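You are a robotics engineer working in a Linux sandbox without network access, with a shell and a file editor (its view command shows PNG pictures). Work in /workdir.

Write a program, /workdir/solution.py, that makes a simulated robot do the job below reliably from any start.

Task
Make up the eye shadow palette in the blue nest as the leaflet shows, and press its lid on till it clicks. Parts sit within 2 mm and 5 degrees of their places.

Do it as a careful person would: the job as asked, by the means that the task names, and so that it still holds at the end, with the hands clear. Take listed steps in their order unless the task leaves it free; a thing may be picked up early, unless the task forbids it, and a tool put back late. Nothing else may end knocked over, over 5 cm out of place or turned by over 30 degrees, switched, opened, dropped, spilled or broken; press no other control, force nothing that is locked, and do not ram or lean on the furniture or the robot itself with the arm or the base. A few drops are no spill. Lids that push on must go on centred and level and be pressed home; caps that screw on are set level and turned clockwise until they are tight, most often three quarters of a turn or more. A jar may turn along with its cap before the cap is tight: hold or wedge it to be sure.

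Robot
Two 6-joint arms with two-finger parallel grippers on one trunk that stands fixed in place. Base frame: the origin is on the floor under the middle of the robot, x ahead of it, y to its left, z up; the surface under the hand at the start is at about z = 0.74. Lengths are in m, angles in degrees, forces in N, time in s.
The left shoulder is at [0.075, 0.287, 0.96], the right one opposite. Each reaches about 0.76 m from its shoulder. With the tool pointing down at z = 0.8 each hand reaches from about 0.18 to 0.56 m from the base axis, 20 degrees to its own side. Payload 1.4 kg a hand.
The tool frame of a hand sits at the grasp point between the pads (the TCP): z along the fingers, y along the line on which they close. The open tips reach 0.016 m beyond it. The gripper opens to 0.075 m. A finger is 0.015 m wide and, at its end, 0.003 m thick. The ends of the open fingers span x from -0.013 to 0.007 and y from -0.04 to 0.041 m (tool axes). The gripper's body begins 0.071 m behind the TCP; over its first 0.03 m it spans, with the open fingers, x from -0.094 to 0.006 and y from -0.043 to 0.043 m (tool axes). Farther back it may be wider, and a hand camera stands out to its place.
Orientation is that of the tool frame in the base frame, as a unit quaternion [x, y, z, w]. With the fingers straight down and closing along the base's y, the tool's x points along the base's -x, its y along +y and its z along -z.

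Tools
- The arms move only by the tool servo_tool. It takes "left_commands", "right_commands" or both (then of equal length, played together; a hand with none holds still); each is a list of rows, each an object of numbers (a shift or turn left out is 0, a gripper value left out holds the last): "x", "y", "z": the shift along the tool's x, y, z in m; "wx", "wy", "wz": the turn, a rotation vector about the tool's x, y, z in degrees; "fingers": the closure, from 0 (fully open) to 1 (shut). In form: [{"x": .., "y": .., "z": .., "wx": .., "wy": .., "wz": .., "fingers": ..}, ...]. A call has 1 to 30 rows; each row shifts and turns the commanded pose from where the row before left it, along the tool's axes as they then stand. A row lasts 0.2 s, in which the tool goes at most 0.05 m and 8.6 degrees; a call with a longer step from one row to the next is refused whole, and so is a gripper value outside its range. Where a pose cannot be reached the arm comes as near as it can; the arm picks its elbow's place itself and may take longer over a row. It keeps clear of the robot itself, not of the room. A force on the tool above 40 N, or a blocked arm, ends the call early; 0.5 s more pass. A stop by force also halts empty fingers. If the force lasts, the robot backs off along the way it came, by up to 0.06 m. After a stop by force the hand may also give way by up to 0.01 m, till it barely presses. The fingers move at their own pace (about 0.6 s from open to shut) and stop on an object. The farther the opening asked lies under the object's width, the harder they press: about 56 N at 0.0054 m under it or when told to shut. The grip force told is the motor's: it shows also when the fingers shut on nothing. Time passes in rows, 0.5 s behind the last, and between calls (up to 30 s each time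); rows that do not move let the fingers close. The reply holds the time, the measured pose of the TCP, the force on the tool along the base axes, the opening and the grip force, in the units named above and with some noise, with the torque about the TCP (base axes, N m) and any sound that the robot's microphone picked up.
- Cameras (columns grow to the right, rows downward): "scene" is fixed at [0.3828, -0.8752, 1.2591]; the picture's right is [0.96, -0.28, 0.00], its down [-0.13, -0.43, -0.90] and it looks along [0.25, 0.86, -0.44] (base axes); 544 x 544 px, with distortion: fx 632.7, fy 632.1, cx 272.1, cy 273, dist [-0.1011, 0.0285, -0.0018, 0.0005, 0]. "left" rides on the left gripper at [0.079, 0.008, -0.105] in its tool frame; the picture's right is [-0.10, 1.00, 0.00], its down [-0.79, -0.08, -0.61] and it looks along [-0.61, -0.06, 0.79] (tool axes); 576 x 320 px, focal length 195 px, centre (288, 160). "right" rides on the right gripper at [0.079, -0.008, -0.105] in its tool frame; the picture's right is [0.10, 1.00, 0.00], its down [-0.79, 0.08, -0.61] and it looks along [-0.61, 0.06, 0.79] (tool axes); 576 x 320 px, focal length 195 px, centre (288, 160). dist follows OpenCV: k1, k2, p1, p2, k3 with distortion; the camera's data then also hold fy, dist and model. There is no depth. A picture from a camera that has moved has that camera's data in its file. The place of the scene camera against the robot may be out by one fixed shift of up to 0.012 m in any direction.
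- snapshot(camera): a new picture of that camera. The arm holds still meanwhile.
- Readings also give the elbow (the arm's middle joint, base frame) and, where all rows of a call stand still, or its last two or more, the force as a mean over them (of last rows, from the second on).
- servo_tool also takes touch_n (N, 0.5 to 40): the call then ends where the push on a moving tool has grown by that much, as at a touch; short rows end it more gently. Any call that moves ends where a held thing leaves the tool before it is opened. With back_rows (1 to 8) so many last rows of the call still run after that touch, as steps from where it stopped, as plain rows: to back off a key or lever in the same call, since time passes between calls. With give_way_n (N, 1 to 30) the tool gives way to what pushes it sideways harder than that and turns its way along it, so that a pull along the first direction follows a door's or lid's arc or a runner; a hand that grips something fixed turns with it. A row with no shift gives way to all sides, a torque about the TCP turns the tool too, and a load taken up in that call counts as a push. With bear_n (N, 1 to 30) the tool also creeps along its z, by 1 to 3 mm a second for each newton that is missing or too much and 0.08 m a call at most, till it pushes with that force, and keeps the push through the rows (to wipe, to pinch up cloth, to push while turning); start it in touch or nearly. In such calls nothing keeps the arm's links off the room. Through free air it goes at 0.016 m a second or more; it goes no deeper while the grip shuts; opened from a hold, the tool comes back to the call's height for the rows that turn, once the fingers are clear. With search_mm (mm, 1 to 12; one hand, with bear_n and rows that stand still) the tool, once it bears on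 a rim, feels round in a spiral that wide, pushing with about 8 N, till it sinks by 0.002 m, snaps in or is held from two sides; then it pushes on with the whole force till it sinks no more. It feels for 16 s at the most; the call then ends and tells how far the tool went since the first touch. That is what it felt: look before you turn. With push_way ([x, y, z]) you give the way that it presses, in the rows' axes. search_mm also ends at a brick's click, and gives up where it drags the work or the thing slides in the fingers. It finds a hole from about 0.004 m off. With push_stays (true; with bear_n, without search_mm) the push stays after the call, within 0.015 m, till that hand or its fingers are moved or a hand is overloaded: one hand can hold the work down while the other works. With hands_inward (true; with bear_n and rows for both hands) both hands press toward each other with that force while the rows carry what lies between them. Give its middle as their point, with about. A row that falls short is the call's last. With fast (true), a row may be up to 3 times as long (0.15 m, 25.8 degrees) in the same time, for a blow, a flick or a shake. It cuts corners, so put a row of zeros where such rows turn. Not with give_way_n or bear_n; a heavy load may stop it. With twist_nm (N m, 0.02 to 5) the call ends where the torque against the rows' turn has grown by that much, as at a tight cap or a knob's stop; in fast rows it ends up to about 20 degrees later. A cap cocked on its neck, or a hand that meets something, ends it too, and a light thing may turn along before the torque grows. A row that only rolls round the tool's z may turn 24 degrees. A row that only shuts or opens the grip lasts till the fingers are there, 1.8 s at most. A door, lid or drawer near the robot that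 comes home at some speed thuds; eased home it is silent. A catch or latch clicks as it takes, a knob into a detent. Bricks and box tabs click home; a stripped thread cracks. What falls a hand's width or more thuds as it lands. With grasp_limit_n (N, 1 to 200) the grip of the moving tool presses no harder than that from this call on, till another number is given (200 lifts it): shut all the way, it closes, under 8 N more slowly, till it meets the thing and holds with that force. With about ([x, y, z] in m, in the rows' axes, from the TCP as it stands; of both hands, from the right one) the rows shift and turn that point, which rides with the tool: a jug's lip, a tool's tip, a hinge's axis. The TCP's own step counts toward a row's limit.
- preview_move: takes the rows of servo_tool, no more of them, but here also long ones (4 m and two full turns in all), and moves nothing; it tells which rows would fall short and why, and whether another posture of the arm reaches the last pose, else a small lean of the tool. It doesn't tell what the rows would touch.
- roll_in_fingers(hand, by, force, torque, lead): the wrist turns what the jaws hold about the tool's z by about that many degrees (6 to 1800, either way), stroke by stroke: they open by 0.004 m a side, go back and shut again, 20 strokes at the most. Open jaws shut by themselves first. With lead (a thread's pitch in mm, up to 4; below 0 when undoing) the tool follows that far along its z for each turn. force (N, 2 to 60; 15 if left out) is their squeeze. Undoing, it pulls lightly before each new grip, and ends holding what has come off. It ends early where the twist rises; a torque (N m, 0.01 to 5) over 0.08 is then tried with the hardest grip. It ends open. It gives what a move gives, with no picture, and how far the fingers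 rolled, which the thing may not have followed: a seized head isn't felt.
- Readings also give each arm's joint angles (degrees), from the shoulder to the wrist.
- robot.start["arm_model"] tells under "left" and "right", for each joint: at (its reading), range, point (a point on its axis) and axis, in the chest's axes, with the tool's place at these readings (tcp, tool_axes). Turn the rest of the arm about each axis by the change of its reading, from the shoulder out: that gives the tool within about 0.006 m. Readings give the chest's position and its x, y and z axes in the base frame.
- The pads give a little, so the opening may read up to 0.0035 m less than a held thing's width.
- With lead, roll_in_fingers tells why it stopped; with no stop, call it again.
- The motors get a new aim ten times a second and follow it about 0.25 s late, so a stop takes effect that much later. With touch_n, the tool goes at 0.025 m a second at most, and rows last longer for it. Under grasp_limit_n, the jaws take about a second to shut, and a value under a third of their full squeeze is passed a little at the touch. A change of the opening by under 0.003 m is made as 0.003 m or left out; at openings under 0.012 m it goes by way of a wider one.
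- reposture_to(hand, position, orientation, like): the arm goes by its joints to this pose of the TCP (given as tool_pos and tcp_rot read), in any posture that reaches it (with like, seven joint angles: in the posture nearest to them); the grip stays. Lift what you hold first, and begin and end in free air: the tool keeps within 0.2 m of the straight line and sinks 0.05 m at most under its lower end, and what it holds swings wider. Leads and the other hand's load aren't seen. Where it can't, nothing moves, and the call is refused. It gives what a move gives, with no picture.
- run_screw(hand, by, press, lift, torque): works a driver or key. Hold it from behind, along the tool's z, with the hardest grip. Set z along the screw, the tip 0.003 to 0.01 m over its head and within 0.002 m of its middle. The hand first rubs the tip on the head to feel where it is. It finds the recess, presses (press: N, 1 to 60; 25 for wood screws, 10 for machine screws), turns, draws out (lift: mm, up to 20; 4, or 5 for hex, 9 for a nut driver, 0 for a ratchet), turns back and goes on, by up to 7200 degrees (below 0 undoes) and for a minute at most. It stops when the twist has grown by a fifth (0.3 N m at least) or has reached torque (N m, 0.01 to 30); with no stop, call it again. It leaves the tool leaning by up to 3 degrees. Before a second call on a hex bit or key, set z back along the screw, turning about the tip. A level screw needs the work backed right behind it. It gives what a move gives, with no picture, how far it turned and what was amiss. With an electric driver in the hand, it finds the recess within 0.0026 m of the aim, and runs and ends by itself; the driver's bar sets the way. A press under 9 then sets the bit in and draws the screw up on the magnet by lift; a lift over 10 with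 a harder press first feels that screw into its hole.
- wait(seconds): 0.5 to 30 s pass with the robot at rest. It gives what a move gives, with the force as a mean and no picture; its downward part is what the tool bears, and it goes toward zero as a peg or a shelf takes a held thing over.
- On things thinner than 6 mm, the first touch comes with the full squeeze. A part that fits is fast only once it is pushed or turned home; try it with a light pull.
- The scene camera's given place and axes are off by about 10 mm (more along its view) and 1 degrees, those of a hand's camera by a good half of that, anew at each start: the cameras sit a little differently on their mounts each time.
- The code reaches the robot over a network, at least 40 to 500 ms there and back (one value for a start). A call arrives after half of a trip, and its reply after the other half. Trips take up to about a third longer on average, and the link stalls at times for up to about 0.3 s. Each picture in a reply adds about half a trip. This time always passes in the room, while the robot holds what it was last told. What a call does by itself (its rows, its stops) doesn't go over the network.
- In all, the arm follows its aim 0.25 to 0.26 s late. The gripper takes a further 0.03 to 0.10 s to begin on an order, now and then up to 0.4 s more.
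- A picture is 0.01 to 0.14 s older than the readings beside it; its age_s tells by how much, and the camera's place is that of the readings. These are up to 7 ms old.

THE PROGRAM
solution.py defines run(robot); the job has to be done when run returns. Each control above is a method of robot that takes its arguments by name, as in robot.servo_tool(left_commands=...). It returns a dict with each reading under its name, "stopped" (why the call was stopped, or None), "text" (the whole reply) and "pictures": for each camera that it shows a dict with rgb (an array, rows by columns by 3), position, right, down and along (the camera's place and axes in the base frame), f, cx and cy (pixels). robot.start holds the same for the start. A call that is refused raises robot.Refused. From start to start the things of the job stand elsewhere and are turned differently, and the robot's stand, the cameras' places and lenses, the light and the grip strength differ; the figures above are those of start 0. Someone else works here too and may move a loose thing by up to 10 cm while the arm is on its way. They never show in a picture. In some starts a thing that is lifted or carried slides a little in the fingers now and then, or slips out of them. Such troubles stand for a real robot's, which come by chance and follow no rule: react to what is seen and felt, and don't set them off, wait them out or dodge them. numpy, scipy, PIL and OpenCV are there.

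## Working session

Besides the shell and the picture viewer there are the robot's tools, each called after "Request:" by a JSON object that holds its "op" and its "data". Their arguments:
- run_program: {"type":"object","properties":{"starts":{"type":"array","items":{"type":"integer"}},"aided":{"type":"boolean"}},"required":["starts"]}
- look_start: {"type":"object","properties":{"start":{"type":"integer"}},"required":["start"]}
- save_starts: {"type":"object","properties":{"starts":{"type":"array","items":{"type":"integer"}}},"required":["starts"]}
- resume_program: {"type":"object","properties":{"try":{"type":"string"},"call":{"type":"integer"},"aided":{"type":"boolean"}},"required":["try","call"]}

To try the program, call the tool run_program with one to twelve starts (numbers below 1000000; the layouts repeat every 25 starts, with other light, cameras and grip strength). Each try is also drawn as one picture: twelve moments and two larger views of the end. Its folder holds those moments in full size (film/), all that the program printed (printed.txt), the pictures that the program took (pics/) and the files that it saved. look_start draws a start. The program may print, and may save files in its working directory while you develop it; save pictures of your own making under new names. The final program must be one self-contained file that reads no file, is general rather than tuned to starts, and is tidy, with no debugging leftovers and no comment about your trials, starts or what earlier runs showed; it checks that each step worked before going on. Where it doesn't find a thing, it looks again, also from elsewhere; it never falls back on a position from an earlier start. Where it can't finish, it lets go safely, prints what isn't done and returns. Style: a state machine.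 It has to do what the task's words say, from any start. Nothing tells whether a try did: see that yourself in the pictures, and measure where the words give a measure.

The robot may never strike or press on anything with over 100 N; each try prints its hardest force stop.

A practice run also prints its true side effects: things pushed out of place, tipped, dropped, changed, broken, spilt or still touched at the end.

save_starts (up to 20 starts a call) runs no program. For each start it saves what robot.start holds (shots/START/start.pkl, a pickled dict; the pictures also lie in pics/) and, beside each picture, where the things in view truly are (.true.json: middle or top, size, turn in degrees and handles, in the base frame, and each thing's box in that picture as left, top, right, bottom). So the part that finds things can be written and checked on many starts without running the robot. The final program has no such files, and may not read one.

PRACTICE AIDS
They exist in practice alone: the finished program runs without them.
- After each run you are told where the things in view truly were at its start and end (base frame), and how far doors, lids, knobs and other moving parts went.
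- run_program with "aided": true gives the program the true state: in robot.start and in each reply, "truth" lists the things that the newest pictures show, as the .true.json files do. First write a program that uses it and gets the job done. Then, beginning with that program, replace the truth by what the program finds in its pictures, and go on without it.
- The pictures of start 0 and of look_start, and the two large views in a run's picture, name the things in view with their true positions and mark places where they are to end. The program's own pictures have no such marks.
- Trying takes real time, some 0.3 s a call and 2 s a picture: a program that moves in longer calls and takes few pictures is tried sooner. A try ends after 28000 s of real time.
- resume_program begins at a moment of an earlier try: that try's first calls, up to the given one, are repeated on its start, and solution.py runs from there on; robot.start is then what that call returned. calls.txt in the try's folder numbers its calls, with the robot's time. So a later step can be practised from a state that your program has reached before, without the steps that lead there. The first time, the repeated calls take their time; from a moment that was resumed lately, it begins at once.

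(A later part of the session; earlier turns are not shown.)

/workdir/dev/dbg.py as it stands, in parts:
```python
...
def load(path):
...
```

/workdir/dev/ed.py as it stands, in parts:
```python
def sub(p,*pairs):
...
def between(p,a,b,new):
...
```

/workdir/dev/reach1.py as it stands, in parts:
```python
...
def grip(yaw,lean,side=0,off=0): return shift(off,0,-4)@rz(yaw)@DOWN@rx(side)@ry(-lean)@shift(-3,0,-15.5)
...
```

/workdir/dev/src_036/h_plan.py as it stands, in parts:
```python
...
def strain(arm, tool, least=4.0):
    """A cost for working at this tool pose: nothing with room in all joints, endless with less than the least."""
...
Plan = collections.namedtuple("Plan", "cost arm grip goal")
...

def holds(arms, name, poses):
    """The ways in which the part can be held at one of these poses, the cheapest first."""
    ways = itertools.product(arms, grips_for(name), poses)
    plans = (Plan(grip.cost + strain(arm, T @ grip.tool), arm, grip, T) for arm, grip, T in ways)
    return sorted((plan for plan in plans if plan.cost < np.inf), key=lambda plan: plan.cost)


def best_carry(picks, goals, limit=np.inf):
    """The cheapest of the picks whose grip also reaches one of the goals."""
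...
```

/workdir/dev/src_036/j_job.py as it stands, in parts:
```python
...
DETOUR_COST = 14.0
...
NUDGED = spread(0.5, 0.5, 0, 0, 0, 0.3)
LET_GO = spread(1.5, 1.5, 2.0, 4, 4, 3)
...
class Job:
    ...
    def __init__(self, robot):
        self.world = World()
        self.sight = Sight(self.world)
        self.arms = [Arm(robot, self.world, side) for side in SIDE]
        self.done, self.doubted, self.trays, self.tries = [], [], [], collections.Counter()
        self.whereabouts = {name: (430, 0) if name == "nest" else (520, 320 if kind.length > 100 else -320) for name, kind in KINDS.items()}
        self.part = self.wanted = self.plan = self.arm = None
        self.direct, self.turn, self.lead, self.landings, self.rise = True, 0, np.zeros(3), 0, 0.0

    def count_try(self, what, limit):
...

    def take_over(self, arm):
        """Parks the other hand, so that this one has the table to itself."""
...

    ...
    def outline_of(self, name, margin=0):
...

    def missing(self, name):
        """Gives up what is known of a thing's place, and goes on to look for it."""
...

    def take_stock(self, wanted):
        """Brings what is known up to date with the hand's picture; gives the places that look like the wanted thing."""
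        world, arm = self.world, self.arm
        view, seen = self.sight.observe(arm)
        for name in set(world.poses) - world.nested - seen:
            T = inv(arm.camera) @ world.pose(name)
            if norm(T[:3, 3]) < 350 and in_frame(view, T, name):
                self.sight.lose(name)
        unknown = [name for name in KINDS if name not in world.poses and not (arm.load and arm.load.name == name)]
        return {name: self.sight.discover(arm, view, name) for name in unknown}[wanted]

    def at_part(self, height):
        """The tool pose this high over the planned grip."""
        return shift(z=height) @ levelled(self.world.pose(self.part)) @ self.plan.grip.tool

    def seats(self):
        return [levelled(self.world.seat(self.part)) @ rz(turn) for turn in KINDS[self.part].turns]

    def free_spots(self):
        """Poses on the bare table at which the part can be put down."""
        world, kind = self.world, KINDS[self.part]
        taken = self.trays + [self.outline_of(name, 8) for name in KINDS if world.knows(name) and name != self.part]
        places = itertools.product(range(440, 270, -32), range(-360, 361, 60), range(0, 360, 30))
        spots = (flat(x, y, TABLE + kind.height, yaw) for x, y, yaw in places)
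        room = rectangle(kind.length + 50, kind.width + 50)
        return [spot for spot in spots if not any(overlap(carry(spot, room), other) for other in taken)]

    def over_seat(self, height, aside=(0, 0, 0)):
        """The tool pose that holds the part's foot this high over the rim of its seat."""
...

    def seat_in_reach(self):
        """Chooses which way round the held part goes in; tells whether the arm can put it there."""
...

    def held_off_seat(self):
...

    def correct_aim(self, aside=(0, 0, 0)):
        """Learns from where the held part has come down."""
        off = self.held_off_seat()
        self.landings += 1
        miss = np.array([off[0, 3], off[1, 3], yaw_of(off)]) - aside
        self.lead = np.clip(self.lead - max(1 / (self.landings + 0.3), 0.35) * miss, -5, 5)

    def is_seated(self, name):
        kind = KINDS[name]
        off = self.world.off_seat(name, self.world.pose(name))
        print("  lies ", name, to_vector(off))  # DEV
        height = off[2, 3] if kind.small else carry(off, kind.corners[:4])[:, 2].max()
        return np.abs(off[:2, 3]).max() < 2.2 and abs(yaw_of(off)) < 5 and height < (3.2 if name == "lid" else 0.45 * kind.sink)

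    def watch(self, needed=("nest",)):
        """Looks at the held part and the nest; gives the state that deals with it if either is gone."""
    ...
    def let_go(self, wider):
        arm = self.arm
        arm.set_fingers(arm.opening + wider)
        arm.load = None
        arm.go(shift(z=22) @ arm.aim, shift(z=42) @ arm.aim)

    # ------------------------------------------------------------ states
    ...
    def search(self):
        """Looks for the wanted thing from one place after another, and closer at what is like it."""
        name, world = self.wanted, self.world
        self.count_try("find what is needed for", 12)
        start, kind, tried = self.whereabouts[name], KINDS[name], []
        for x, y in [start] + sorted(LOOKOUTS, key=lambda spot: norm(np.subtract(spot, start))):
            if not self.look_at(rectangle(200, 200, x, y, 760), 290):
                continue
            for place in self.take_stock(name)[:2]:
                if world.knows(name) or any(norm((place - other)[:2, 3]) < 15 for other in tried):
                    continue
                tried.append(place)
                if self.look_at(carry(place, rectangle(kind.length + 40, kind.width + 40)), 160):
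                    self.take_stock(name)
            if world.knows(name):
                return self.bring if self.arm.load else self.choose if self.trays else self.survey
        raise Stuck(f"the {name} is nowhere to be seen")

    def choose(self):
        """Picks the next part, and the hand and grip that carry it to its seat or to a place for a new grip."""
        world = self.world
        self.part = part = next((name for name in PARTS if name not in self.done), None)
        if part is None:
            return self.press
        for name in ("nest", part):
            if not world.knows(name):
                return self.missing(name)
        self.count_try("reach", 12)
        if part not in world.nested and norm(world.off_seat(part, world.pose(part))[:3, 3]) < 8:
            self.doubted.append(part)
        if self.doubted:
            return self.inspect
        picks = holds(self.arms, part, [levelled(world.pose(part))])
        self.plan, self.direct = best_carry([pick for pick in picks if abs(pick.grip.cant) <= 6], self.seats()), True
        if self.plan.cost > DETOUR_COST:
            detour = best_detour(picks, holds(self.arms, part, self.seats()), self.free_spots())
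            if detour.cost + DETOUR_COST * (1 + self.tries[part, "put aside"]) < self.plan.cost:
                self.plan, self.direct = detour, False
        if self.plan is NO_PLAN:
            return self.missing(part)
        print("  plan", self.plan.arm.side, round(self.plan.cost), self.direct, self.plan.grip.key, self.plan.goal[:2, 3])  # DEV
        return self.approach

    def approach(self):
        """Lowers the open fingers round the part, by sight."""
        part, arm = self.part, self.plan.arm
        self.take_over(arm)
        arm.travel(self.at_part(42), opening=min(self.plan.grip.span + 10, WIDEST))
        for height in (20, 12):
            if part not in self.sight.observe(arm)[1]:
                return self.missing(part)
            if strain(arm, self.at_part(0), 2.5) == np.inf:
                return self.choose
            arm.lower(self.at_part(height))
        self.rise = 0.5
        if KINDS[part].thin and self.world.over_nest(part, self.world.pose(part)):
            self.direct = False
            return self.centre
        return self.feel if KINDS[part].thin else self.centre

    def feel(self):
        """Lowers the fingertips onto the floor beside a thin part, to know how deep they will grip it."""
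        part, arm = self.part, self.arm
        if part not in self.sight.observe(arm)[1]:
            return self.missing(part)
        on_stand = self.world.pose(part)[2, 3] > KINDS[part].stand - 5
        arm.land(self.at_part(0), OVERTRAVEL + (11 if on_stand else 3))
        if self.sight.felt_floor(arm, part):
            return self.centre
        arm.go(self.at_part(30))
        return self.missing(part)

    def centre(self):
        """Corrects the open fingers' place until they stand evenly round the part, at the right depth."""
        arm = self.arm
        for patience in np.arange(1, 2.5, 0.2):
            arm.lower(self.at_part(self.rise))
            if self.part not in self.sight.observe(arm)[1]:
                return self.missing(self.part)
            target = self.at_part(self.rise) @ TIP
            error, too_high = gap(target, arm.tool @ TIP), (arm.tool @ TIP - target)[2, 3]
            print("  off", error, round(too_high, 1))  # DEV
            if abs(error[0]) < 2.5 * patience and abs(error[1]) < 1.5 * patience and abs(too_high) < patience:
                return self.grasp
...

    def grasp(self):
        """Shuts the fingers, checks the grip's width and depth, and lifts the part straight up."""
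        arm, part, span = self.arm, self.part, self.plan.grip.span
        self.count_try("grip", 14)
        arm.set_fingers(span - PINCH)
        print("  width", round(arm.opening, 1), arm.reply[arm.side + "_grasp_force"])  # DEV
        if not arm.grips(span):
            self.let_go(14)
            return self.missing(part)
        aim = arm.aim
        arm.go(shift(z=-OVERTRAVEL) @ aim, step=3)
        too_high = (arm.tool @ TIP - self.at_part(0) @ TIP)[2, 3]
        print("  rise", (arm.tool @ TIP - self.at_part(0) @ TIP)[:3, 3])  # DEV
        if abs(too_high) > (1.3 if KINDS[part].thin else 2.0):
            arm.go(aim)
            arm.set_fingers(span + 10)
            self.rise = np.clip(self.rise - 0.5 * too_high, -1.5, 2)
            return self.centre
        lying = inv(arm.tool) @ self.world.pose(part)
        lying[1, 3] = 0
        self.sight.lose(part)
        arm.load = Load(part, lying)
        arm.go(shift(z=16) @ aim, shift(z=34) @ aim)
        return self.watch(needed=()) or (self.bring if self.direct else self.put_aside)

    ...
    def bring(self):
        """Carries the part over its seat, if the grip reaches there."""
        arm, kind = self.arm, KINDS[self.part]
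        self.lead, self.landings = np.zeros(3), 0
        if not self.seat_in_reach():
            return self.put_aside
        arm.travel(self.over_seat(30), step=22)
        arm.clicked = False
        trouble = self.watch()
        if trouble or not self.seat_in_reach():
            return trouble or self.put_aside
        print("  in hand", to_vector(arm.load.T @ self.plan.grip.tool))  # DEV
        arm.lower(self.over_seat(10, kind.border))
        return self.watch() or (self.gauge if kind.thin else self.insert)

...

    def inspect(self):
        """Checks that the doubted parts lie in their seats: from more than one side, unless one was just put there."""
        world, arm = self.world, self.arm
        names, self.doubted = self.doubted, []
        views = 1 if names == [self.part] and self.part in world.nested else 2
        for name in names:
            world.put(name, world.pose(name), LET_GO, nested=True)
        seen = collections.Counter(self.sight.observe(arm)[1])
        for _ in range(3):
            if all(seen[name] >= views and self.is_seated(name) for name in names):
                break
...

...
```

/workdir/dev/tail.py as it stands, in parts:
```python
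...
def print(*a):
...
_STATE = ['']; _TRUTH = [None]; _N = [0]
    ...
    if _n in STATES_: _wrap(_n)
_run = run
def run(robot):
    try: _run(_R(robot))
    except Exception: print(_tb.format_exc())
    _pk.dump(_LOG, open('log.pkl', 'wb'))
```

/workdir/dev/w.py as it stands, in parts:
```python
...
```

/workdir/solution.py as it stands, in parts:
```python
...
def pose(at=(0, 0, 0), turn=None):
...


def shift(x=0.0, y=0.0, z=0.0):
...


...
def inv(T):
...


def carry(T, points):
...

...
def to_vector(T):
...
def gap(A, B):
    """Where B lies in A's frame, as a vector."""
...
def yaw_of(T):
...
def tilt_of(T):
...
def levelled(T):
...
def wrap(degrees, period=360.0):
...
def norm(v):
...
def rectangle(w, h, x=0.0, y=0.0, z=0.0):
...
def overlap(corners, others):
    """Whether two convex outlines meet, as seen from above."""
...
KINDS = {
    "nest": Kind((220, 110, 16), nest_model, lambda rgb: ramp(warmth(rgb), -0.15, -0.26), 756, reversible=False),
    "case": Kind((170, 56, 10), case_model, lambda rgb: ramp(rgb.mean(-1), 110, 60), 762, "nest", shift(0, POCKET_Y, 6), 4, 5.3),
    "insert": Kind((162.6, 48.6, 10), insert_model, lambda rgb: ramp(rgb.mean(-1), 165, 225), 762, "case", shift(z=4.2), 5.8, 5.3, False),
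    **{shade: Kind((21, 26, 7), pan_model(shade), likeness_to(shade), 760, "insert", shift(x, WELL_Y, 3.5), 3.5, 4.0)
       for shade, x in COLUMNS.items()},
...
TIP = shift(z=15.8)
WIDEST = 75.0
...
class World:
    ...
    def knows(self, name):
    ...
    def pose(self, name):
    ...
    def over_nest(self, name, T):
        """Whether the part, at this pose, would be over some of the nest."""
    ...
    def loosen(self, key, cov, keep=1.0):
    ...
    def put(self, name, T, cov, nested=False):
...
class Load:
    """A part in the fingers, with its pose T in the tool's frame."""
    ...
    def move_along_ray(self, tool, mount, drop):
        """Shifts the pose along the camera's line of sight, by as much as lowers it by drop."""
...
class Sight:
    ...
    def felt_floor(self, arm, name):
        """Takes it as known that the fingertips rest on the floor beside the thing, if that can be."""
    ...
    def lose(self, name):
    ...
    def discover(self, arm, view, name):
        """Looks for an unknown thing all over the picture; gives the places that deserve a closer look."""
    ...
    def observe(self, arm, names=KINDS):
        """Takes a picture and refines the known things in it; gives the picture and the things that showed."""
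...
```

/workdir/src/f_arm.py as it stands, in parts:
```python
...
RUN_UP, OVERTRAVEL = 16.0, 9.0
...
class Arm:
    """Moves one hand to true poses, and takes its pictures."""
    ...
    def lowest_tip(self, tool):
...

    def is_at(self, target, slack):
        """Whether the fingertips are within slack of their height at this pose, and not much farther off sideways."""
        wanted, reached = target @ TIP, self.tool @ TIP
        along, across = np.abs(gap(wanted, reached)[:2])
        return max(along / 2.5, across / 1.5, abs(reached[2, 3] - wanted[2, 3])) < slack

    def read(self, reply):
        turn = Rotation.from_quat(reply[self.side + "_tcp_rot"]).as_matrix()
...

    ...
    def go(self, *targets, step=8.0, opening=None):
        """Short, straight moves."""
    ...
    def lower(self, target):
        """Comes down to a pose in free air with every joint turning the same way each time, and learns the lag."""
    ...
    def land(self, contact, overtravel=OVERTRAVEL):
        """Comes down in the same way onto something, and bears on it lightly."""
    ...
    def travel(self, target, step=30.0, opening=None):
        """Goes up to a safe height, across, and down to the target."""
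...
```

```bash
cd /workdir; python - <<'E'
exec(open('/workdir/dev/ed.py').read())
between('f_arm.py',"    def is_at(self, target, slack):","    def read(self, reply):",'''    def is_at(self, target, slack):
        """Whether the fingertips are where this pose has them, within slack: along their width, across it and in height."""
        wanted, reached = target @ TIP, self.tool @ TIP
        return bool((np.abs([*gap(wanted, reached)[:2], reached[2, 3] - wanted[2, 3]]) < slack).all())

''')
J='j_job.py'
sub(J,
("self.done, self.doubted, self.trays, self.tries = [], [], [], collections.Counter()",
 "self.done, self.doubted, self.trays, self.attempts, self.tries = [], [], [], [], collections.Counter()"),
("    def take_stock(self, wanted):","    def take_stock(self, wanted, close=False):"),
("self.sight.discover(arm, view, name) for name in unknown}","self.sight.discover(arm, view, name, close and name == wanted) for name in unknown}"),
("""                    self.take_stock(name)
""","""                    self.take_stock(name, close=True)
"""),
("""        taken = self.trays + [self.outline_of(name, 8) for name in KINDS if world.knows(name) and name != self.part]
""","""        taken = self.trays + [self.outline_of(name, 8) for name in KINDS if world.knows(name) and name != self.part]
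        taken += [] if world.knows("nest") else [rectangle(300, 300, *self.whereabouts["nest"])]
"""),
("""        arm.go(shift(z=22) @ arm.aim, shift(z=42) @ arm.aim)
""","""        aim = arm.aim
        if not arm.go(shift(z=22) @ aim, shift(z=42) @ aim):
            arm.go(shift(z=42) @ aim)
"""))
between(J,"    def at_part(self, height):","    def seats(self):",'''    def look_at_part(self):
        """Looks at the part to be taken; if it is not as it was, finds it anew and gives the state to go on with."""
        view, seen = self.sight.observe(self.arm)
        if self.part in seen:
            return None
        search = self.missing(self.part)
        self.sight.discover(self.arm, view, self.part, close=True)
        return self.choose if self.world.knows(self.part) else search

    def lying(self):
        """The part's pose as the fingers meet it: a thin part is taken from above, however it leans."""
        T = self.world.pose(self.part)
        return levelled(T) if KINDS[self.part].thin else T

    def lies_awkwardly(self):
        """Whether the part is thin and cannot be gripped to a known depth where it is."""
        T = self.world.pose(self.part)
        return KINDS[self.part].thin and (tilt_of(T) > 12 or self.world.over_nest(self.part, T))

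    def hindrance(self, pick):
        """What speaks against a grip as the part lies: things under the fingertips, a slant, and failed attempts."""
        world, tips = self.world, pick.goal @ pick.grip.tool @ TIP
        feet = [carry(tips, rectangle(14, 9, y=side * (pick.grip.span / 2 + 5))) for side in (1, -1)]
        others = [name for name in KINDS if name != self.part and world.knows(name) and world.pose(name)[2, 3] > tips[2, 3] + 1.5]
        cost = 20 * sum(overlap(foot, self.outline_of(name)) for foot in feet for name in others)
        cost += 12 * sum(norm((tips - other)[:3, 3]) < 12 and abs(tips[:3, 1] @ other[:3, 1]) > 0.85 for other in self.attempts)
        if KINDS[self.part].thin:
            tool = inv(world.pose(self.part)) @ tips @ inv(TIP)
            eye = (tool @ pick.arm.mount)[:3, 3]
            cost += 80 * max(abs(tool[2, 1]) - 0.15, 0) + 60 * max(0.7 - eye[2] / norm(eye), 0)
        return cost

    def at_part(self, height):
        """The tool pose this high over the planned grip."""
        return shift(z=height) @ self.lying() @ self.plan.grip.tool

''')
between(J,"    def correct_aim(self","    def is_seated",'''    def correct_aim(self):
        """Learns from how far beside its aim the arm has come down."""
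        arm, seat = self.arm, inv(self.world.seat(self.part))
        asked, reached = (seat @ tool @ arm.load.T for tool in (arm.aim, arm.tool))
        miss = np.r_[(reached - asked)[:2, 3], wrap(yaw_of(reached) - yaw_of(asked))]
        self.landings += 1
        self.lead = np.clip(self.lead - max(1 / (self.landings + 0.3), 0.35) * (miss + self.lead), -5, 5)

''')
between(J,"        picks = holds(self.arms, part, [levelled","        if self.plan.cost > DETOUR_COST:",'''        picks = by_cost(pick._replace(cost=pick.cost + self.hindrance(pick)) for pick in holds(self.arms, part, [self.lying()]))
        upright = [] if self.lies_awkwardly() else [pick for pick in picks if abs(pick.grip.cant) <= 6]
        self.plan, self.direct = best_carry(upright, self.seats()), True
''')
between(J,"    def approach(self):","    def grasp(self):",'''    def approach(self):
        """Brings the open fingers just over the part, by sight."""
        arm = self.plan.arm
        self.take_over(arm)
        self.attempts.append(self.at_part(0) @ TIP)
        self.rise = 0.5
        arm.travel(self.at_part(42), opening=min(self.plan.grip.span + 10, WIDEST))
        for height in (20, 12, 12, 12, 12, 12):
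            trouble = self.look_at_part()
            if trouble or strain(arm, self.at_part(0), 2.5) == np.inf:
                return trouble or self.choose
            arm.lower(self.at_part(height))
            print("  hover", gap(self.at_part(height) @ TIP, arm.tool @ TIP)[:3], arm.lag)  # DEV
            if height == 12 and arm.is_at(self.at_part(height), (4.5, 2.5, 4)):
                return self.feel if KINDS[self.part].thin and not self.lies_awkwardly() else self.centre
        return self.choose

    def feel(self):
        """Lowers the fingertips onto the floor beside a thin part, to know how deep they will grip it."""
        part, arm = self.part, self.arm
        trouble = self.look_at_part()
        if trouble:
            return trouble
        on_stand = self.world.pose(part)[2, 3] > KINDS[part].stand - 5
        arm.land(self.at_part(0), OVERTRAVEL + (11 if on_stand else 3))
        if self.sight.felt_floor(arm, part):
            return self.centre
        arm.go(self.at_part(30))
        return self.missing(part)

    def centre(self):
        """Corrects the open fingers' place until they stand evenly round the part, at the right depth."""
        arm = self.arm
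        for patience in np.arange(1, 2.5, 0.2):
            arm.lower(self.at_part(self.rise))
            trouble = self.look_at_part()
            print("  off", 0 if trouble else gap(self.at_part(self.rise) @ TIP, arm.tool @ TIP))  # DEV
            if trouble or arm.is_at(self.at_part(self.rise), patience * np.array([2.5, 1.5, 1])):
                return trouble or self.grasp
        arm.go(self.at_part(30))
        return self.choose

''')
sub(J,("""        lying = inv(arm.tool) @ self.world.pose(part)
        lying[1, 3] = 0
        self.sight.lose(part)
        arm.load = Load(part, lying)
""","""        held = inv(arm.tool) @ self.lying()
        held[1, 3] = 0
        self.sight.lose(part)
        arm.load, self.attempts = Load(part, held), []
"""))
between(J,"        arm.clicked = False\n","    def inspect(self):",'''        for hand in self.arms:
            hand.clicked = False
        for lowerings in range(5):
            trouble = self.watch()
            if trouble or not self.seat_in_reach():
                return trouble or self.put_aside
            print("  over ", gap(self.over_seat(10 if lowerings else 30, kind.border) @ TIP, arm.tool @ TIP)[:3], arm.lag)  # DEV
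            if lowerings and arm.is_at(self.over_seat(10, kind.border), 4.5):
                break
            arm.lower(self.over_seat(10, kind.border))
        print("  in hand", to_vector(arm.load.T @ self.plan.grip.tool))  # DEV
        return self.gauge if kind.thin else self.insert

    def gauge(self):
        """Rests a thin part on the border beside its seat, which tells exactly how far down it is held."""
        arm, kind = self.arm, KINDS[self.part]
        self.count_try("seat", 60)
        arm.land(self.over_seat(0, kind.border), 7)
        trouble = self.watch()
        if trouble:
            return trouble
        print("  gauge", to_vector(self.held_off_seat()))  # DEV
        x, y, z = self.held_off_seat()[:3, 3] - (0, kind.border[1], kind.sink)
        self.correct_aim()
        if max(abs(x), abs(y)) > 3.5 and self.landings < 4:
            return self.gauge
        arm.load.move_along_ray(arm.tool, arm.mount, np.clip(z, -3, 3.5))
        return self.insert

    def insert(self):
        """Lowers the part into its seat; if it stays on the rim, corrects the aim for another try."""
        arm, kind = self.arm, KINDS[self.part]
        self.count_try("seat", 60)
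        arm.land(self.over_seat(0), kind.sink + 3.5)
        self.world.loosen("nest", NUDGED)
        trouble = self.watch()
        if trouble:
            return trouble
        off = self.held_off_seat()
        print("  down ", to_vector(off), carry(off, kind.corners[:4])[:, 2].max().round(1), self.lead)  # DEV
        stop = max(0, kind.sink - kind.height + (arm.tool @ arm.load.T)[2, 3] - arm.lowest_tip(arm.tool))
        if carry(off, kind.corners[:4])[:, 2].max() < (kind.sink + stop) / 2 + 0.3 and np.abs(off[:2, 3]).max() < 2.5:
            self.let_go(4)
            self.world.put(self.part, self.world.seat(self.part), LET_GO, nested=True)
            self.doubted = [name for name in self.done if KINDS[name].thin and self.part == "applicator"] + [self.part]
            return self.inspect
        self.correct_aim()
        if self.landings < 16:
            return self.gauge if kind.thin and self.landings == 8 else self.insert
        self.doubted = list(self.done)
        return self.put_aside

''')
sub('h_plan.py',("def holds(arms, name, poses):",'''def by_cost(plans):
    return sorted((plan for plan in plans if plan.cost < np.inf), key=lambda plan: plan.cost)


def holds(arms, name, poses):'''),
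("""    plans = (Plan(grip.cost + strain(arm, T @ grip.tool), arm, grip, T) for arm, grip, T in ways)
    return sorted((plan for plan in plans if plan.cost < np.inf), key=lambda plan: plan.cost)
""","""    return by_cost(Plan(grip.cost + strain(arm, T @ grip.tool), arm, grip, T) for arm, grip, T in ways)
"""))
s=open('/workdir/dev/tail.py').read()
s=s.replace("_run = run\n","""_MOVES = []
_send = Arm.send
def _s(self, rows, **o):
    c, l = self.command.copy(), self.lag.copy(); r = _send(self, rows, **o)
    _MOVES.append((self.side, _N[0], _STATE[0], c, l, self.q.copy(), r, sys._getframe(2).f_code.co_name, self.reply[self.side + '_force'])); return r
Arm.send = _s
import sys
_run = run
""").replace("    _pk.dump(_LOG, open('log.pkl', 'wb'))","    _pk.dump(_LOG, open('log.pkl', 'wb')); _pk.dump(_MOVES, open('moves.pkl', 'wb'))")
open('/workdir/dev/tail.py','w').write(s)
E
dev/build.sh && sed -n '/def bring/,/def gauge/p' src/j_job.py; python -m pyflakes solution.py 2>/dev/null | head
```

```text
    def bring(self):
        """Carries the part over its seat, if the grip reaches there."""
        arm, kind = self.arm, KINDS[self.part]
        self.lead, self.landings = np.zeros(3), 0
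        if not self.seat_in_reach():
            return self.put_aside
        arm.travel(self.over_seat(30), step=22)
        for hand in self.arms:
            hand.clicked = False
        for lowerings in range(5):
            trouble = self.watch()
            if trouble or not self.seat_in_reach():
                return trouble or self.put_aside
            print("  over ", gap(self.over_seat(10 if lowerings else 30, kind.border) @ TIP, arm.tool @ TIP)[:3], arm.lag)  # DEV
            if lowerings and arm.is_at(self.over_seat(10, kind.border), 4.5):
                break
            arm.lower(self.over_seat(10, kind.border))
        print("  in hand", to_vector(arm.load.T @ self.plan.grip.tool))  # DEV
        return self.gauge if kind.thin else self.insert

    def gauge(self):
```

Request:
{"op": "run_program", "data": {"starts": [11,18,20,16], "aided": true}}

```text
start 11: the program ran to its end; ended at 667 s after 355 calls; force stops 0; side effects: none; picture: runs/037_start11/film.png
truly, at the start (base frame, m): palette nest middle [0.426, 0.096, 0.748], turned 151.0 degrees; palette case middle [0.443, 0.456, 0.757], turned -95.0 degrees; palette insert middle [0.53, 0.448, 0.757], turned -95.0 degrees; eye shadow pan middle [0.614, -0.197, 0.756], turned -95.0 degrees; eye shadow pan middle [0.608, -0.264, 0.756], turned -95.0 degrees; eye shadow pan middle [0.601, -0.332, 0.756], turned -95.0 degrees; eye shadow pan middle [0.535, -0.189, 0.756], turned -95.0 degrees; eye shadow pan middle [0.528, -0.257, 0.756], turned -95.0 degrees; eye shadow pan middle [0.522, -0.324, 0.756], turned -95.0 degrees; shadow applicator middle [0.444, -0.249, 0.756], turned -95.0 degrees; palette lid middle [0.618, 0.441, 0.757], turned -95.0 degrees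; yellow t-shirt middle [0.31, -0.586, 0.775], its own corners (two of the hem, then the upper outer ends) [[0.305, -0.667, 0.742], [0.287, -0.591, 0.741], [0.408, -0.57, 0.741], [0.237, -0.647, 0.743]], the middle of its top edge [0.362, -0.494, 0.742], 17% lying open; second palette tray middle [0.523, -0.256, 0.746], turned -95.0 degrees; first palette tray middle [0.53, 0.448, 0.75], turned -95.0 degrees
truly, at the end (base frame, m): palette nest middle [0.426, 0.096, 0.748], turned 151.0 degrees; palette case middle [0.422, 0.088, 0.757], turned 151.0 degrees; palette insert middle [0.423, 0.088, 0.761], turned 151.0 degrees; eye shadow pan middle [0.408, 0.089, 0.765], turned -29.0 degrees; eye shadow pan middle [0.476, 0.05, 0.765], turned -28.0 degrees; eye shadow pan middle [0.362, 0.114, 0.765], turned -29.0 degrees; eye shadow pan middle [0.453, 0.063, 0.765], turned -29.0 degrees; eye shadow pan middle [0.385, 0.101, 0.765], turned -29.0 degrees; eye shadow pan middle [0.431, 0.076, 0.765], turned -29.0 degrees; shadow applicator middle [0.43, 0.101, 0.765], turned 152.0 degrees; palette lid middle [0.422, 0.088, 0.767], turned 151.0 degrees; yellow t-shirt middle [0.31, -0.586, 0.775], its own corners (two of the hem, then the upper outer ends) [[0.305, -0.667, 0.742], [0.287, -0.591, 0.741], [0.408, -0.57, 0.741], [0.237, -0.647, 0.743]], the middle of its top edge [0.362, -0.494, 0.742], 17% lying open; first palette tray middle [0.53, 0.448, 0.75], turned -95.0 degrees; second palette tray middle [0.523, -0.256, 0.746], turned -95.0 degrees

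start 18: the program ran to its end; ended at 704 s after 345 calls; force stops 0; side effects: none; picture: runs/037_start18/film.png
truly, at the start (base frame, m): palette nest middle [0.449, 0.011, 0.748], turned -93.0 degrees; palette case middle [0.454, 0.379, 0.757], turned -113.0 degrees; palette insert middle [0.535, 0.344, 0.757], turned -113.0 degrees; eye shadow pan middle [0.63, -0.259, 0.756], turned -106.0 degrees; eye shadow pan middle [0.611, -0.324, 0.756], turned -106.0 degrees; eye shadow pan middle [0.592, -0.39, 0.756], turned -106.0 degrees; eye shadow pan middle [0.553, -0.237, 0.756], turned -106.0 degrees; eye shadow pan middle [0.534, -0.302, 0.756], turned -106.0 degrees; eye shadow pan middle [0.515, -0.367, 0.756], turned -106.0 degrees; shadow applicator middle [0.452, -0.278, 0.756], turned -106.0 degrees; palette lid middle [0.615, 0.31, 0.757], turned -113.0 degrees; yellow t-shirt middle [0.31, -0.686, 0.775], its own corners (two of the hem, then the upper outer ends) [[0.305, -0.767, 0.742], [0.287, -0.691, 0.741], [0.408, -0.67, 0.741], [0.237, -0.747, 0.743]], the middle of its top edge [0.362, -0.594, 0.742], 17% lying open; first palette tray middle [0.535, 0.344, 0.75], turned -113.0 degrees; second palette tray middle [0.529, -0.301, 0.746], turned -106.0 degrees
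truly, at the end (base frame, m): palette nest middle [0.449, 0.011, 0.748], turned -93.0 degrees; palette case middle [0.458, 0.01, 0.757], turned 87.0 degrees; palette insert middle [0.458, 0.01, 0.761], turned -93.0 degrees; eye shadow pan middle [0.464, -0.004, 0.765], turned -93.0 degrees; eye shadow pan middle [0.468, 0.074, 0.765], turned -93.0 degrees; eye shadow pan middle [0.462, -0.056, 0.765], turned -93.0 degrees; eye shadow pan middle [0.467, 0.048, 0.765], turned -93.0 degrees; eye shadow pan middle [0.463, -0.03, 0.765], turned -93.0 degrees; eye shadow pan middle [0.466, 0.022, 0.765], turned -93.0 degrees; shadow applicator middle [0.443, 0.01, 0.765], turned -93.0 degrees; palette lid middle [0.458, 0.01, 0.767], turned 88.0 degrees; second palette tray middle [0.529, -0.301, 0.746], turned -106.0 degrees; first palette tray middle [0.535, 0.344, 0.75], turned -113.0 degrees; yellow t-shirt middle [0.31, -0.686, 0.775], its own corners (two of the hem, then the upper outer ends) [[0.305, -0.767, 0.742], [0.287, -0.691, 0.741], [0.408, -0.67, 0.741], [0.237, -0.747, 0.743]], the middle of its top edge [0.362, -0.594, 0.742], 17% lying open; gift box middle [0.19, 0.74, 0.885], turned 0.0 degrees; small parcel middle [0.4, 0.8, 0.9], turned 0.0 degrees
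truly, parts that move: gift box lid turns from 0 (shut) to 115 (open) degrees: 110 at the start, 110 to 110 on the way, 110 at the end

start 20: the program ran to its end; ended at 704 s after 358 calls; force stops 0; side effects: none; picture: runs/037_start20/film.png
truly, at the start (base frame, m): palette nest middle [0.421, -0.058, 0.748], turned 23.0 degrees; palette case middle [0.458, 0.232, 0.757], turned -76.0 degrees; palette insert middle [0.543, 0.253, 0.757], turned -76.0 degrees; eye shadow pan middle [0.577, -0.351, 0.756], turned -89.0 degrees; eye shadow pan middle [0.578, -0.419, 0.756], turned -89.0 degrees; eye shadow pan middle [0.578, -0.487, 0.756], turned -89.0 degrees; eye shadow pan middle [0.497, -0.352, 0.756], turned -89.0 degrees; eye shadow pan middle [0.498, -0.42, 0.756], turned -89.0 degrees; eye shadow pan middle [0.498, -0.488, 0.756], turned -89.0 degrees; shadow applicator middle [0.413, -0.421, 0.756], turned -89.0 degrees; palette lid middle [0.629, 0.274, 0.757], turned -76.0 degrees; yellow t-shirt middle [0.31, -0.786, 0.775], its own corners (two of the hem, then the upper outer ends) [[0.305, -0.867, 0.742], [0.287, -0.791, 0.741], [0.408, -0.77, 0.741], [0.237, -0.847, 0.743]], the middle of its top edge [0.362, -0.694, 0.742], 17% lying open; first palette tray middle [0.543, 0.253, 0.75], turned -76.0 degrees; second palette tray middle [0.493, -0.42, 0.746], turned -89.0 degrees
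truly, at the end (base frame, m): palette nest middle [0.421, -0.058, 0.748], turned 23.0 degrees; palette case middle [0.418, -0.051, 0.757], turned 23.0 degrees; palette insert middle [0.419, -0.051, 0.761], turned 23.0 degrees; eye shadow pan middle [0.428, -0.04, 0.765], turned -157.0 degrees; eye shadow pan middle [0.356, -0.07, 0.765], turned -157.0 degrees; eye shadow pan middle [0.476, -0.02, 0.765], turned 23.0 degrees; eye shadow pan middle [0.38, -0.06, 0.765], turned -157.0 degrees; eye shadow pan middle [0.452, -0.029, 0.765], turned -157.0 degrees; eye shadow pan middle [0.404, -0.05, 0.765], turned 23.0 degrees; shadow applicator middle [0.424, -0.066, 0.765], turned -157.0 degrees; palette lid middle [0.418, -0.051, 0.767], turned 23.0 degrees; second palette tray middle [0.493, -0.42, 0.746], turned -89.0 degrees; gift box middle [0.19, 0.64, 0.885], turned 0.0 degrees; small parcel middle [0.4, 0.7, 0.9], turned 0.0 degrees; gift box lid middle [0.19, 0.717, 0.977], turned to 110.0 degrees (shut 0.0, open 115.0); first palette tray middle [0.543, 0.253, 0.75], turned -76.0 degrees
truly, parts that move: gift box lid turns from 0 (shut) to 115 (open) degrees: 110 at the start, 110 to 110 on the way, 110 at the end
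The lid left the fingers.

start 16: the program ran to its end; ended at 815 s after 463 calls; force stops 0; side effects: none; picture: runs/037_start16/film.png
truly, at the start (base frame, m): palette nest middle [0.466, 0.016, 0.748], turned 46.0 degrees; palette case middle [0.48, 0.37, 0.757], turned -111.0 degrees; palette insert middle [0.562, 0.338, 0.757], turned -111.0 degrees; eye shadow pan middle [0.64, -0.313, 0.756], turned -95.0 degrees; eye shadow pan middle [0.634, -0.381, 0.756], turned -95.0 degrees; eye shadow pan middle [0.629, -0.449, 0.756], turned -95.0 degrees; eye shadow pan middle [0.56, -0.307, 0.756], turned -95.0 degrees; eye shadow pan middle [0.554, -0.375, 0.756], turned -95.0 degrees; eye shadow pan middle [0.549, -0.442, 0.756], turned -95.0 degrees; shadow applicator middle [0.47, -0.368, 0.756], turned -95.0 degrees; palette lid middle [0.644, 0.306, 0.757], turned -111.0 degrees; yellow t-shirt middle [0.31, -0.686, 0.775], its own corners (two of the hem, then the upper outer ends) [[0.305, -0.767, 0.742], [0.287, -0.691, 0.741], [0.408, -0.67, 0.741], [0.237, -0.747, 0.743]], the middle of its top edge [0.362, -0.594, 0.742], 17% lying open; second palette tray middle [0.549, -0.374, 0.746], turned -95.0 degrees; first palette tray middle [0.562, 0.338, 0.75], turned -111.0 degrees; first tester stand tray middle [0.46, -0.626, 0.551], turned -90.0 degrees
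truly, at the end (base frame, m): palette nest middle [0.466, 0.016, 0.748], turned 46.0 degrees; palette case middle [0.461, 0.022, 0.757], turned -134.0 degrees; palette insert middle [0.461, 0.022, 0.761], turned 46.0 degrees; eye shadow pan middle [0.64, -0.313, 0.756], turned -95.0 degrees; eye shadow pan middle [0.634, -0.381, 0.756], turned -95.0 degrees; eye shadow pan middle [0.629, -0.449, 0.756], turned -95.0 degrees; eye shadow pan middle [0.56, -0.307, 0.756], turned -95.0 degrees; eye shadow pan middle [0.554, -0.375, 0.756], turned -95.0 degrees; eye shadow pan middle [0.549, -0.442, 0.756], turned -95.0 degrees; shadow applicator middle [0.47, -0.368, 0.756], turned -95.0 degrees; palette lid middle [0.644, 0.306, 0.757], turned -111.0 degrees; second palette tray middle [0.549, -0.374, 0.746], turned -95.0 degrees; yellow t-shirt middle [0.31, -0.686, 0.775], its own corners (two of the hem, then the upper outer ends) [[0.305, -0.767, 0.742], [0.287, -0.691, 0.741], [0.408, -0.67, 0.741], [0.237, -0.747, 0.743]], the middle of its top edge [0.362, -0.594, 0.742], 17% lying open; first palette tray middle [0.562, 0.338, 0.75], turned -111.0 degrees; gift box middle [0.19, 0.74, 0.885], turned 0.0 degrees; small parcel middle [0.4, 0.8, 0.9], turned 0.0 degrees
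Stopped: too many tries to reach the cream
Not done: cream, pink, gold, brown, purple, green, applicator, lid, pressing the lid on
```

```bash
cd /workdir; python dev/stat.py 037; sed -n '/search cream/,$p' runs/037_start16/dev.txt | head -70; sed -n '/search lid/,$p' runs/037_start20/dev.txt
```

```text
037_start11 None:S4 case: inse:S1 crea: pink:A2o4g2P1d2 gold:o4g2 brow: purp: gree:o2 appl:S1A2o3g2P1 lid: None:
037_start16 None:S4 case: inse:S5A6o13g6d3I6 crea:A12o96
      Stopped: too many tries to reach the cream
      Not done: cream, pink, gold, brown, purple, green, applicator, lid, pressing the lid on
037_start18 None:S3 case: inse:S1A2o4g2P1d3 crea: pink:o2 gold:o2d2 brow:d2 purp: gree:o3d3 appl:S1A2d2 lid: None:
037_start20 None:S4 case: inse: crea:o4d2 pink: gold:S1o3 brow:o2d5 purp:d2 gree:d2 appl:S1 lid:S1A2o9g3 None:
      STOP 320 stopped in row 8 (left hand): the held thing left the tool; the co
      The lid left the fingers.
[search lid c285 p116]
  plan left 36 True (0, -8, 6, 14) [410.1 -51.4]
[approach lid c290 p118]
  hover [-0.4  0.3  3.6] [-0.   0.1 -0.4  0.1 -0.2 -0.1]
  hover [ 0.1 -0.9 -1.2] [-0.1  0.2 -0.5  0.1 -0.1 -0.1]
  off [-1.2  0.6 -0.3 -0.2 -0.1 -0.2]
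[grasp lid c297 p121]
  width 55.8 33.2
  rise [-0.1  0.9 -2.3]
  off [-0.2 -0.4 -2.5 -0.   0.2 -0. ]
  off [ 0.1 -2.3 -1.5  0.5  0.   0. ]
  off [ 0.2 -0.8 -1.4  0.1  0.   0.1]
  off [-1.7  4.7  6.5 -0.5 -0.3 -0.1]
  off [ 2.4 -2.9 -6.1  0.5  0.4  0.1]
  off [ 0.3 -0.1  0.6 -0.2 -0.   0.1]
[grasp lid c314 p127]
  width 55.4 26.4
  rise [ 0.4 -1.   0.3]
[bring lid c319 p128]
   STOP 320 stopped in row 8 (left hand): the held thing left the tool; the commanded pose is now the measured one
The lid left the fingers.
[search lid c324 p129]
  plan left 1 True (180, 8, 0, 14) [410.7 -52.2]
[approach lid c326 p130]
  hover [-0.8  0.1 -3.1] [ 0.1 -0.   0.7 -0.8 -0.2 -0.1]
  hover [ 0.4 -0.1  2.2] [ 0.1 -0.1  0.6 -0.6 -0.1 -0. ]
  off [ 1.9 -1.   1.7 -0.   0.3 -0.2]
  off [-0.  -0.   0.5 -0.1 -0.1  0.1]
[grasp lid c335 p134]
  width 55.2 27.1
  rise [0.8 0.1 0.1]
[bring lid c340 p135]
  over  [0.7 3.5 8.6] [ 0.1 -0.   0.2 -0.3 -0.1 -0.1]
  over  [-0.3  0.7 -0.3] [ 0.   0.   0.2 -0.5 -0.1 -0.1]
  in hand [-0.5 -0.   2.7 -0.2  4.1 -0. ]
  down  [-0.9 -0.6  1.9  0.1 -0.1 -0. ] 2.1 [0. 0. 0.]
[inspect lid c348 p138]
  lies  lid [-1.1 -0.6  2.   0.5  0.6 -0.1]
  lies  lid [-1.1 -0.6  2.   0.5  0.6 -0.1]
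[press None c349 p139]
   SOUND 353 heard: snap
  lies  lid [-0.4 -0.8  1.1  1.3  0.4  0. ]
[finish None c357 p141]
```

```bash
cd /workdir; sed -n '/approach insert/,$p' runs/037_start16/dev.txt | cut -c1-110 | awk '/approach cream/{n++} n<3' | grep -v -e hover -e over -e width
```

```text
[approach insert c44 p19]
  off [-2.3 -0.7 -2.3  0.3 -0.2 -0.1]
  off [-1.3  0.6  1.9 -0.  -0.1 -0.2]
  off [0.2 0.8 1.5 0.  0.2 0.2]
  off [-0.5 -0.3 -1.2 -0.   0.1 -0.2]
[grasp insert c57 p25]
  rise [ 1.3  0.2 -1.3]
[bring insert c62 p26]
  in hand [ 1.2 -0.  -1.1 -0.3  0.   0.1]
  down  [-1.  -0.1  5.  -0.1  0.4 -0.2] 5.7 [0. 0. 0.]
  down  [-1.5 -0.3  2.6  0.   2.  -0.1] 5.4 [ 0.2 -0.1  0.2]
  down  [1.5 0.1 1.9 0.  0.7 0.2] 2.9 [0.6 0.  0.2]
[inspect insert c75 p31]
  lies  insert [ 0.7  3.   1.6  5.1  0.2 -0. ]
  lies  insert [ 0.7  3.1  1.9  5.1  0.2 -0. ]
  lies  insert [ 0.8  3.2  1.8  5.1  0.2 -0.1]
  plan left 0 True (0, 0, 0, 14) [447.5  29.8]
[approach insert c82 p35]
  off [-0.8 -0.7 -2.  -0.2  0.   0.1]
  off [-0.1 -0.1 -0.6  0.1  0.1  0.1]
[grasp insert c91 p39]
[search insert c95 p39]
[inspect insert c97 p40]
  lies  insert [ 1.   2.2  2.   4.6  0.2 -0.3]
  lies  insert [ 0.8  2.3  1.8  4.9  0.2 -0.3]
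  lies  insert [ 0.8  2.4  2.   4.9  0.2 -0.3]
  plan left 0 True (180, 0, 0, 14) [446.3  30. ]
[approach insert c104 p44]
  off [ 0.4 -0.3 -0.1 -0.  -0.  -0.2]
[grasp insert c111 p47]
[search insert c115 p47]
[inspect insert c117 p48]
  lies  insert [-0.1  2.4  3.   4.8 -0.1 -0.1]
  lies  insert [ 0.   2.3  2.7  5.2 -0.  -0.1]
  lies  insert [ 0.1  2.3  2.8  5.2  0.  -0.2]
  plan left 5 True (0, 0, 0, 30) [445.2  30.7]
[approach insert c124 p52]
  off [-0.1  1.1  2.6 -0.2 -0.1 -0.1]
  off [ 0.1  2.4 -0.7 -0.5  0.1  0. ]
  off [ 0.1 -0.7  0.9 -0.  -0.2 -0.1]
[grasp insert c135 p57]
[search insert c139 p57]
[inspect insert c141 p58]
  lies  insert [0.6 0.7 2.1 4.6 0.1 0.1]
  lies  insert [0.4 0.8 1.9 4.8 0.2 0.1]
  lies  insert [0.3 0.8 2.1 4.8 0.1 0.1]
  plan left 5 True (180, 0, 0, 30) [444.6  30.6]
[approach insert c148 p62]
  off [-0.   0.5 -0.3 -0.1 -0.2  0.2]
[grasp insert c155 p65]
[search insert c159 p65]
[inspect insert c161 p66]
  lies  insert [-0.3  0.   1.9  4.6  0.1 -0.3]
  lies  insert [-0.2  0.1  1.8  4.8  0.  -0.3]
  lies  insert [-0.2  0.   1.7  4.8  0.1 -0.3]
  plan left 12 True (0, 0, 0, 14) [444.7  31.2]
[approach insert c168 p70]
  off [-0.9 -1.1 -1.8 -0.2  0.   0. ]
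  off [ 0.7  0.   0.3 -0.2  0.   0.1]
[grasp insert c177 p74]
[search insert c181 p74]
[inspect insert c183 p75]
  lies  insert [ 0.2 -0.6  0.  -0.   0.2  0.3]
  lies  insert [ 0.2 -0.6  0.  -0.   0.2  0.3]
  plan left 18 False (180, 22, 0, 0) [440. 180.]
[approach cream c186 p77]
  off [-2.1 -1.  -2.7  0.1 -0.   0.2]
  off [ 1.  -1.2 -3.8  0.2  0.7  0.2]
  off [-1.  -1.2 -2.9  0.1  0.2 -0.2]
  off [-2.2 -0.6 -2.7 -0.  -0.3  0.2]
  off [-3.6 -0.7 -2.  -0.1 -0.6 -0.1]
  off [-0.4 -0.9 -3.2  0.1  0.3  0. ]
  off [-0.7 -0.9 -3.   0.2  0.3  0.1]
  off [-1.  -0.2 -2.8  0.2  0.2 -0.1]
  plan left 30 False (180, 22, 0, 0) [440. 180.]
[approach cream c208 p87]
  off [-0.5  1.9 -3.2 -0.2 -0.  -0.1]
  off [-2.   0.3 -2.5  0.1 -0.1 -0. ]
  off [-0.5 -0.2 -3.   0.2  0.3 -0.1]
  off [-0.6 -0.2 -3.   0.1  0.3 -0.1]
  off [-2.  -0.5 -2.3  0.1 -0.1 -0.1]
  off [-1.8 -0.5 -2.5  0.1 -0.4 -0. ]
  off [-2.1 -0.5 -2.3  0.1 -0.4  0. ]
  off [ 0.2  0.3 -3.3 -0.1  0.4  0.1]
  plan left 40 False (90, 22, 0, 0) [440. 180.]
```

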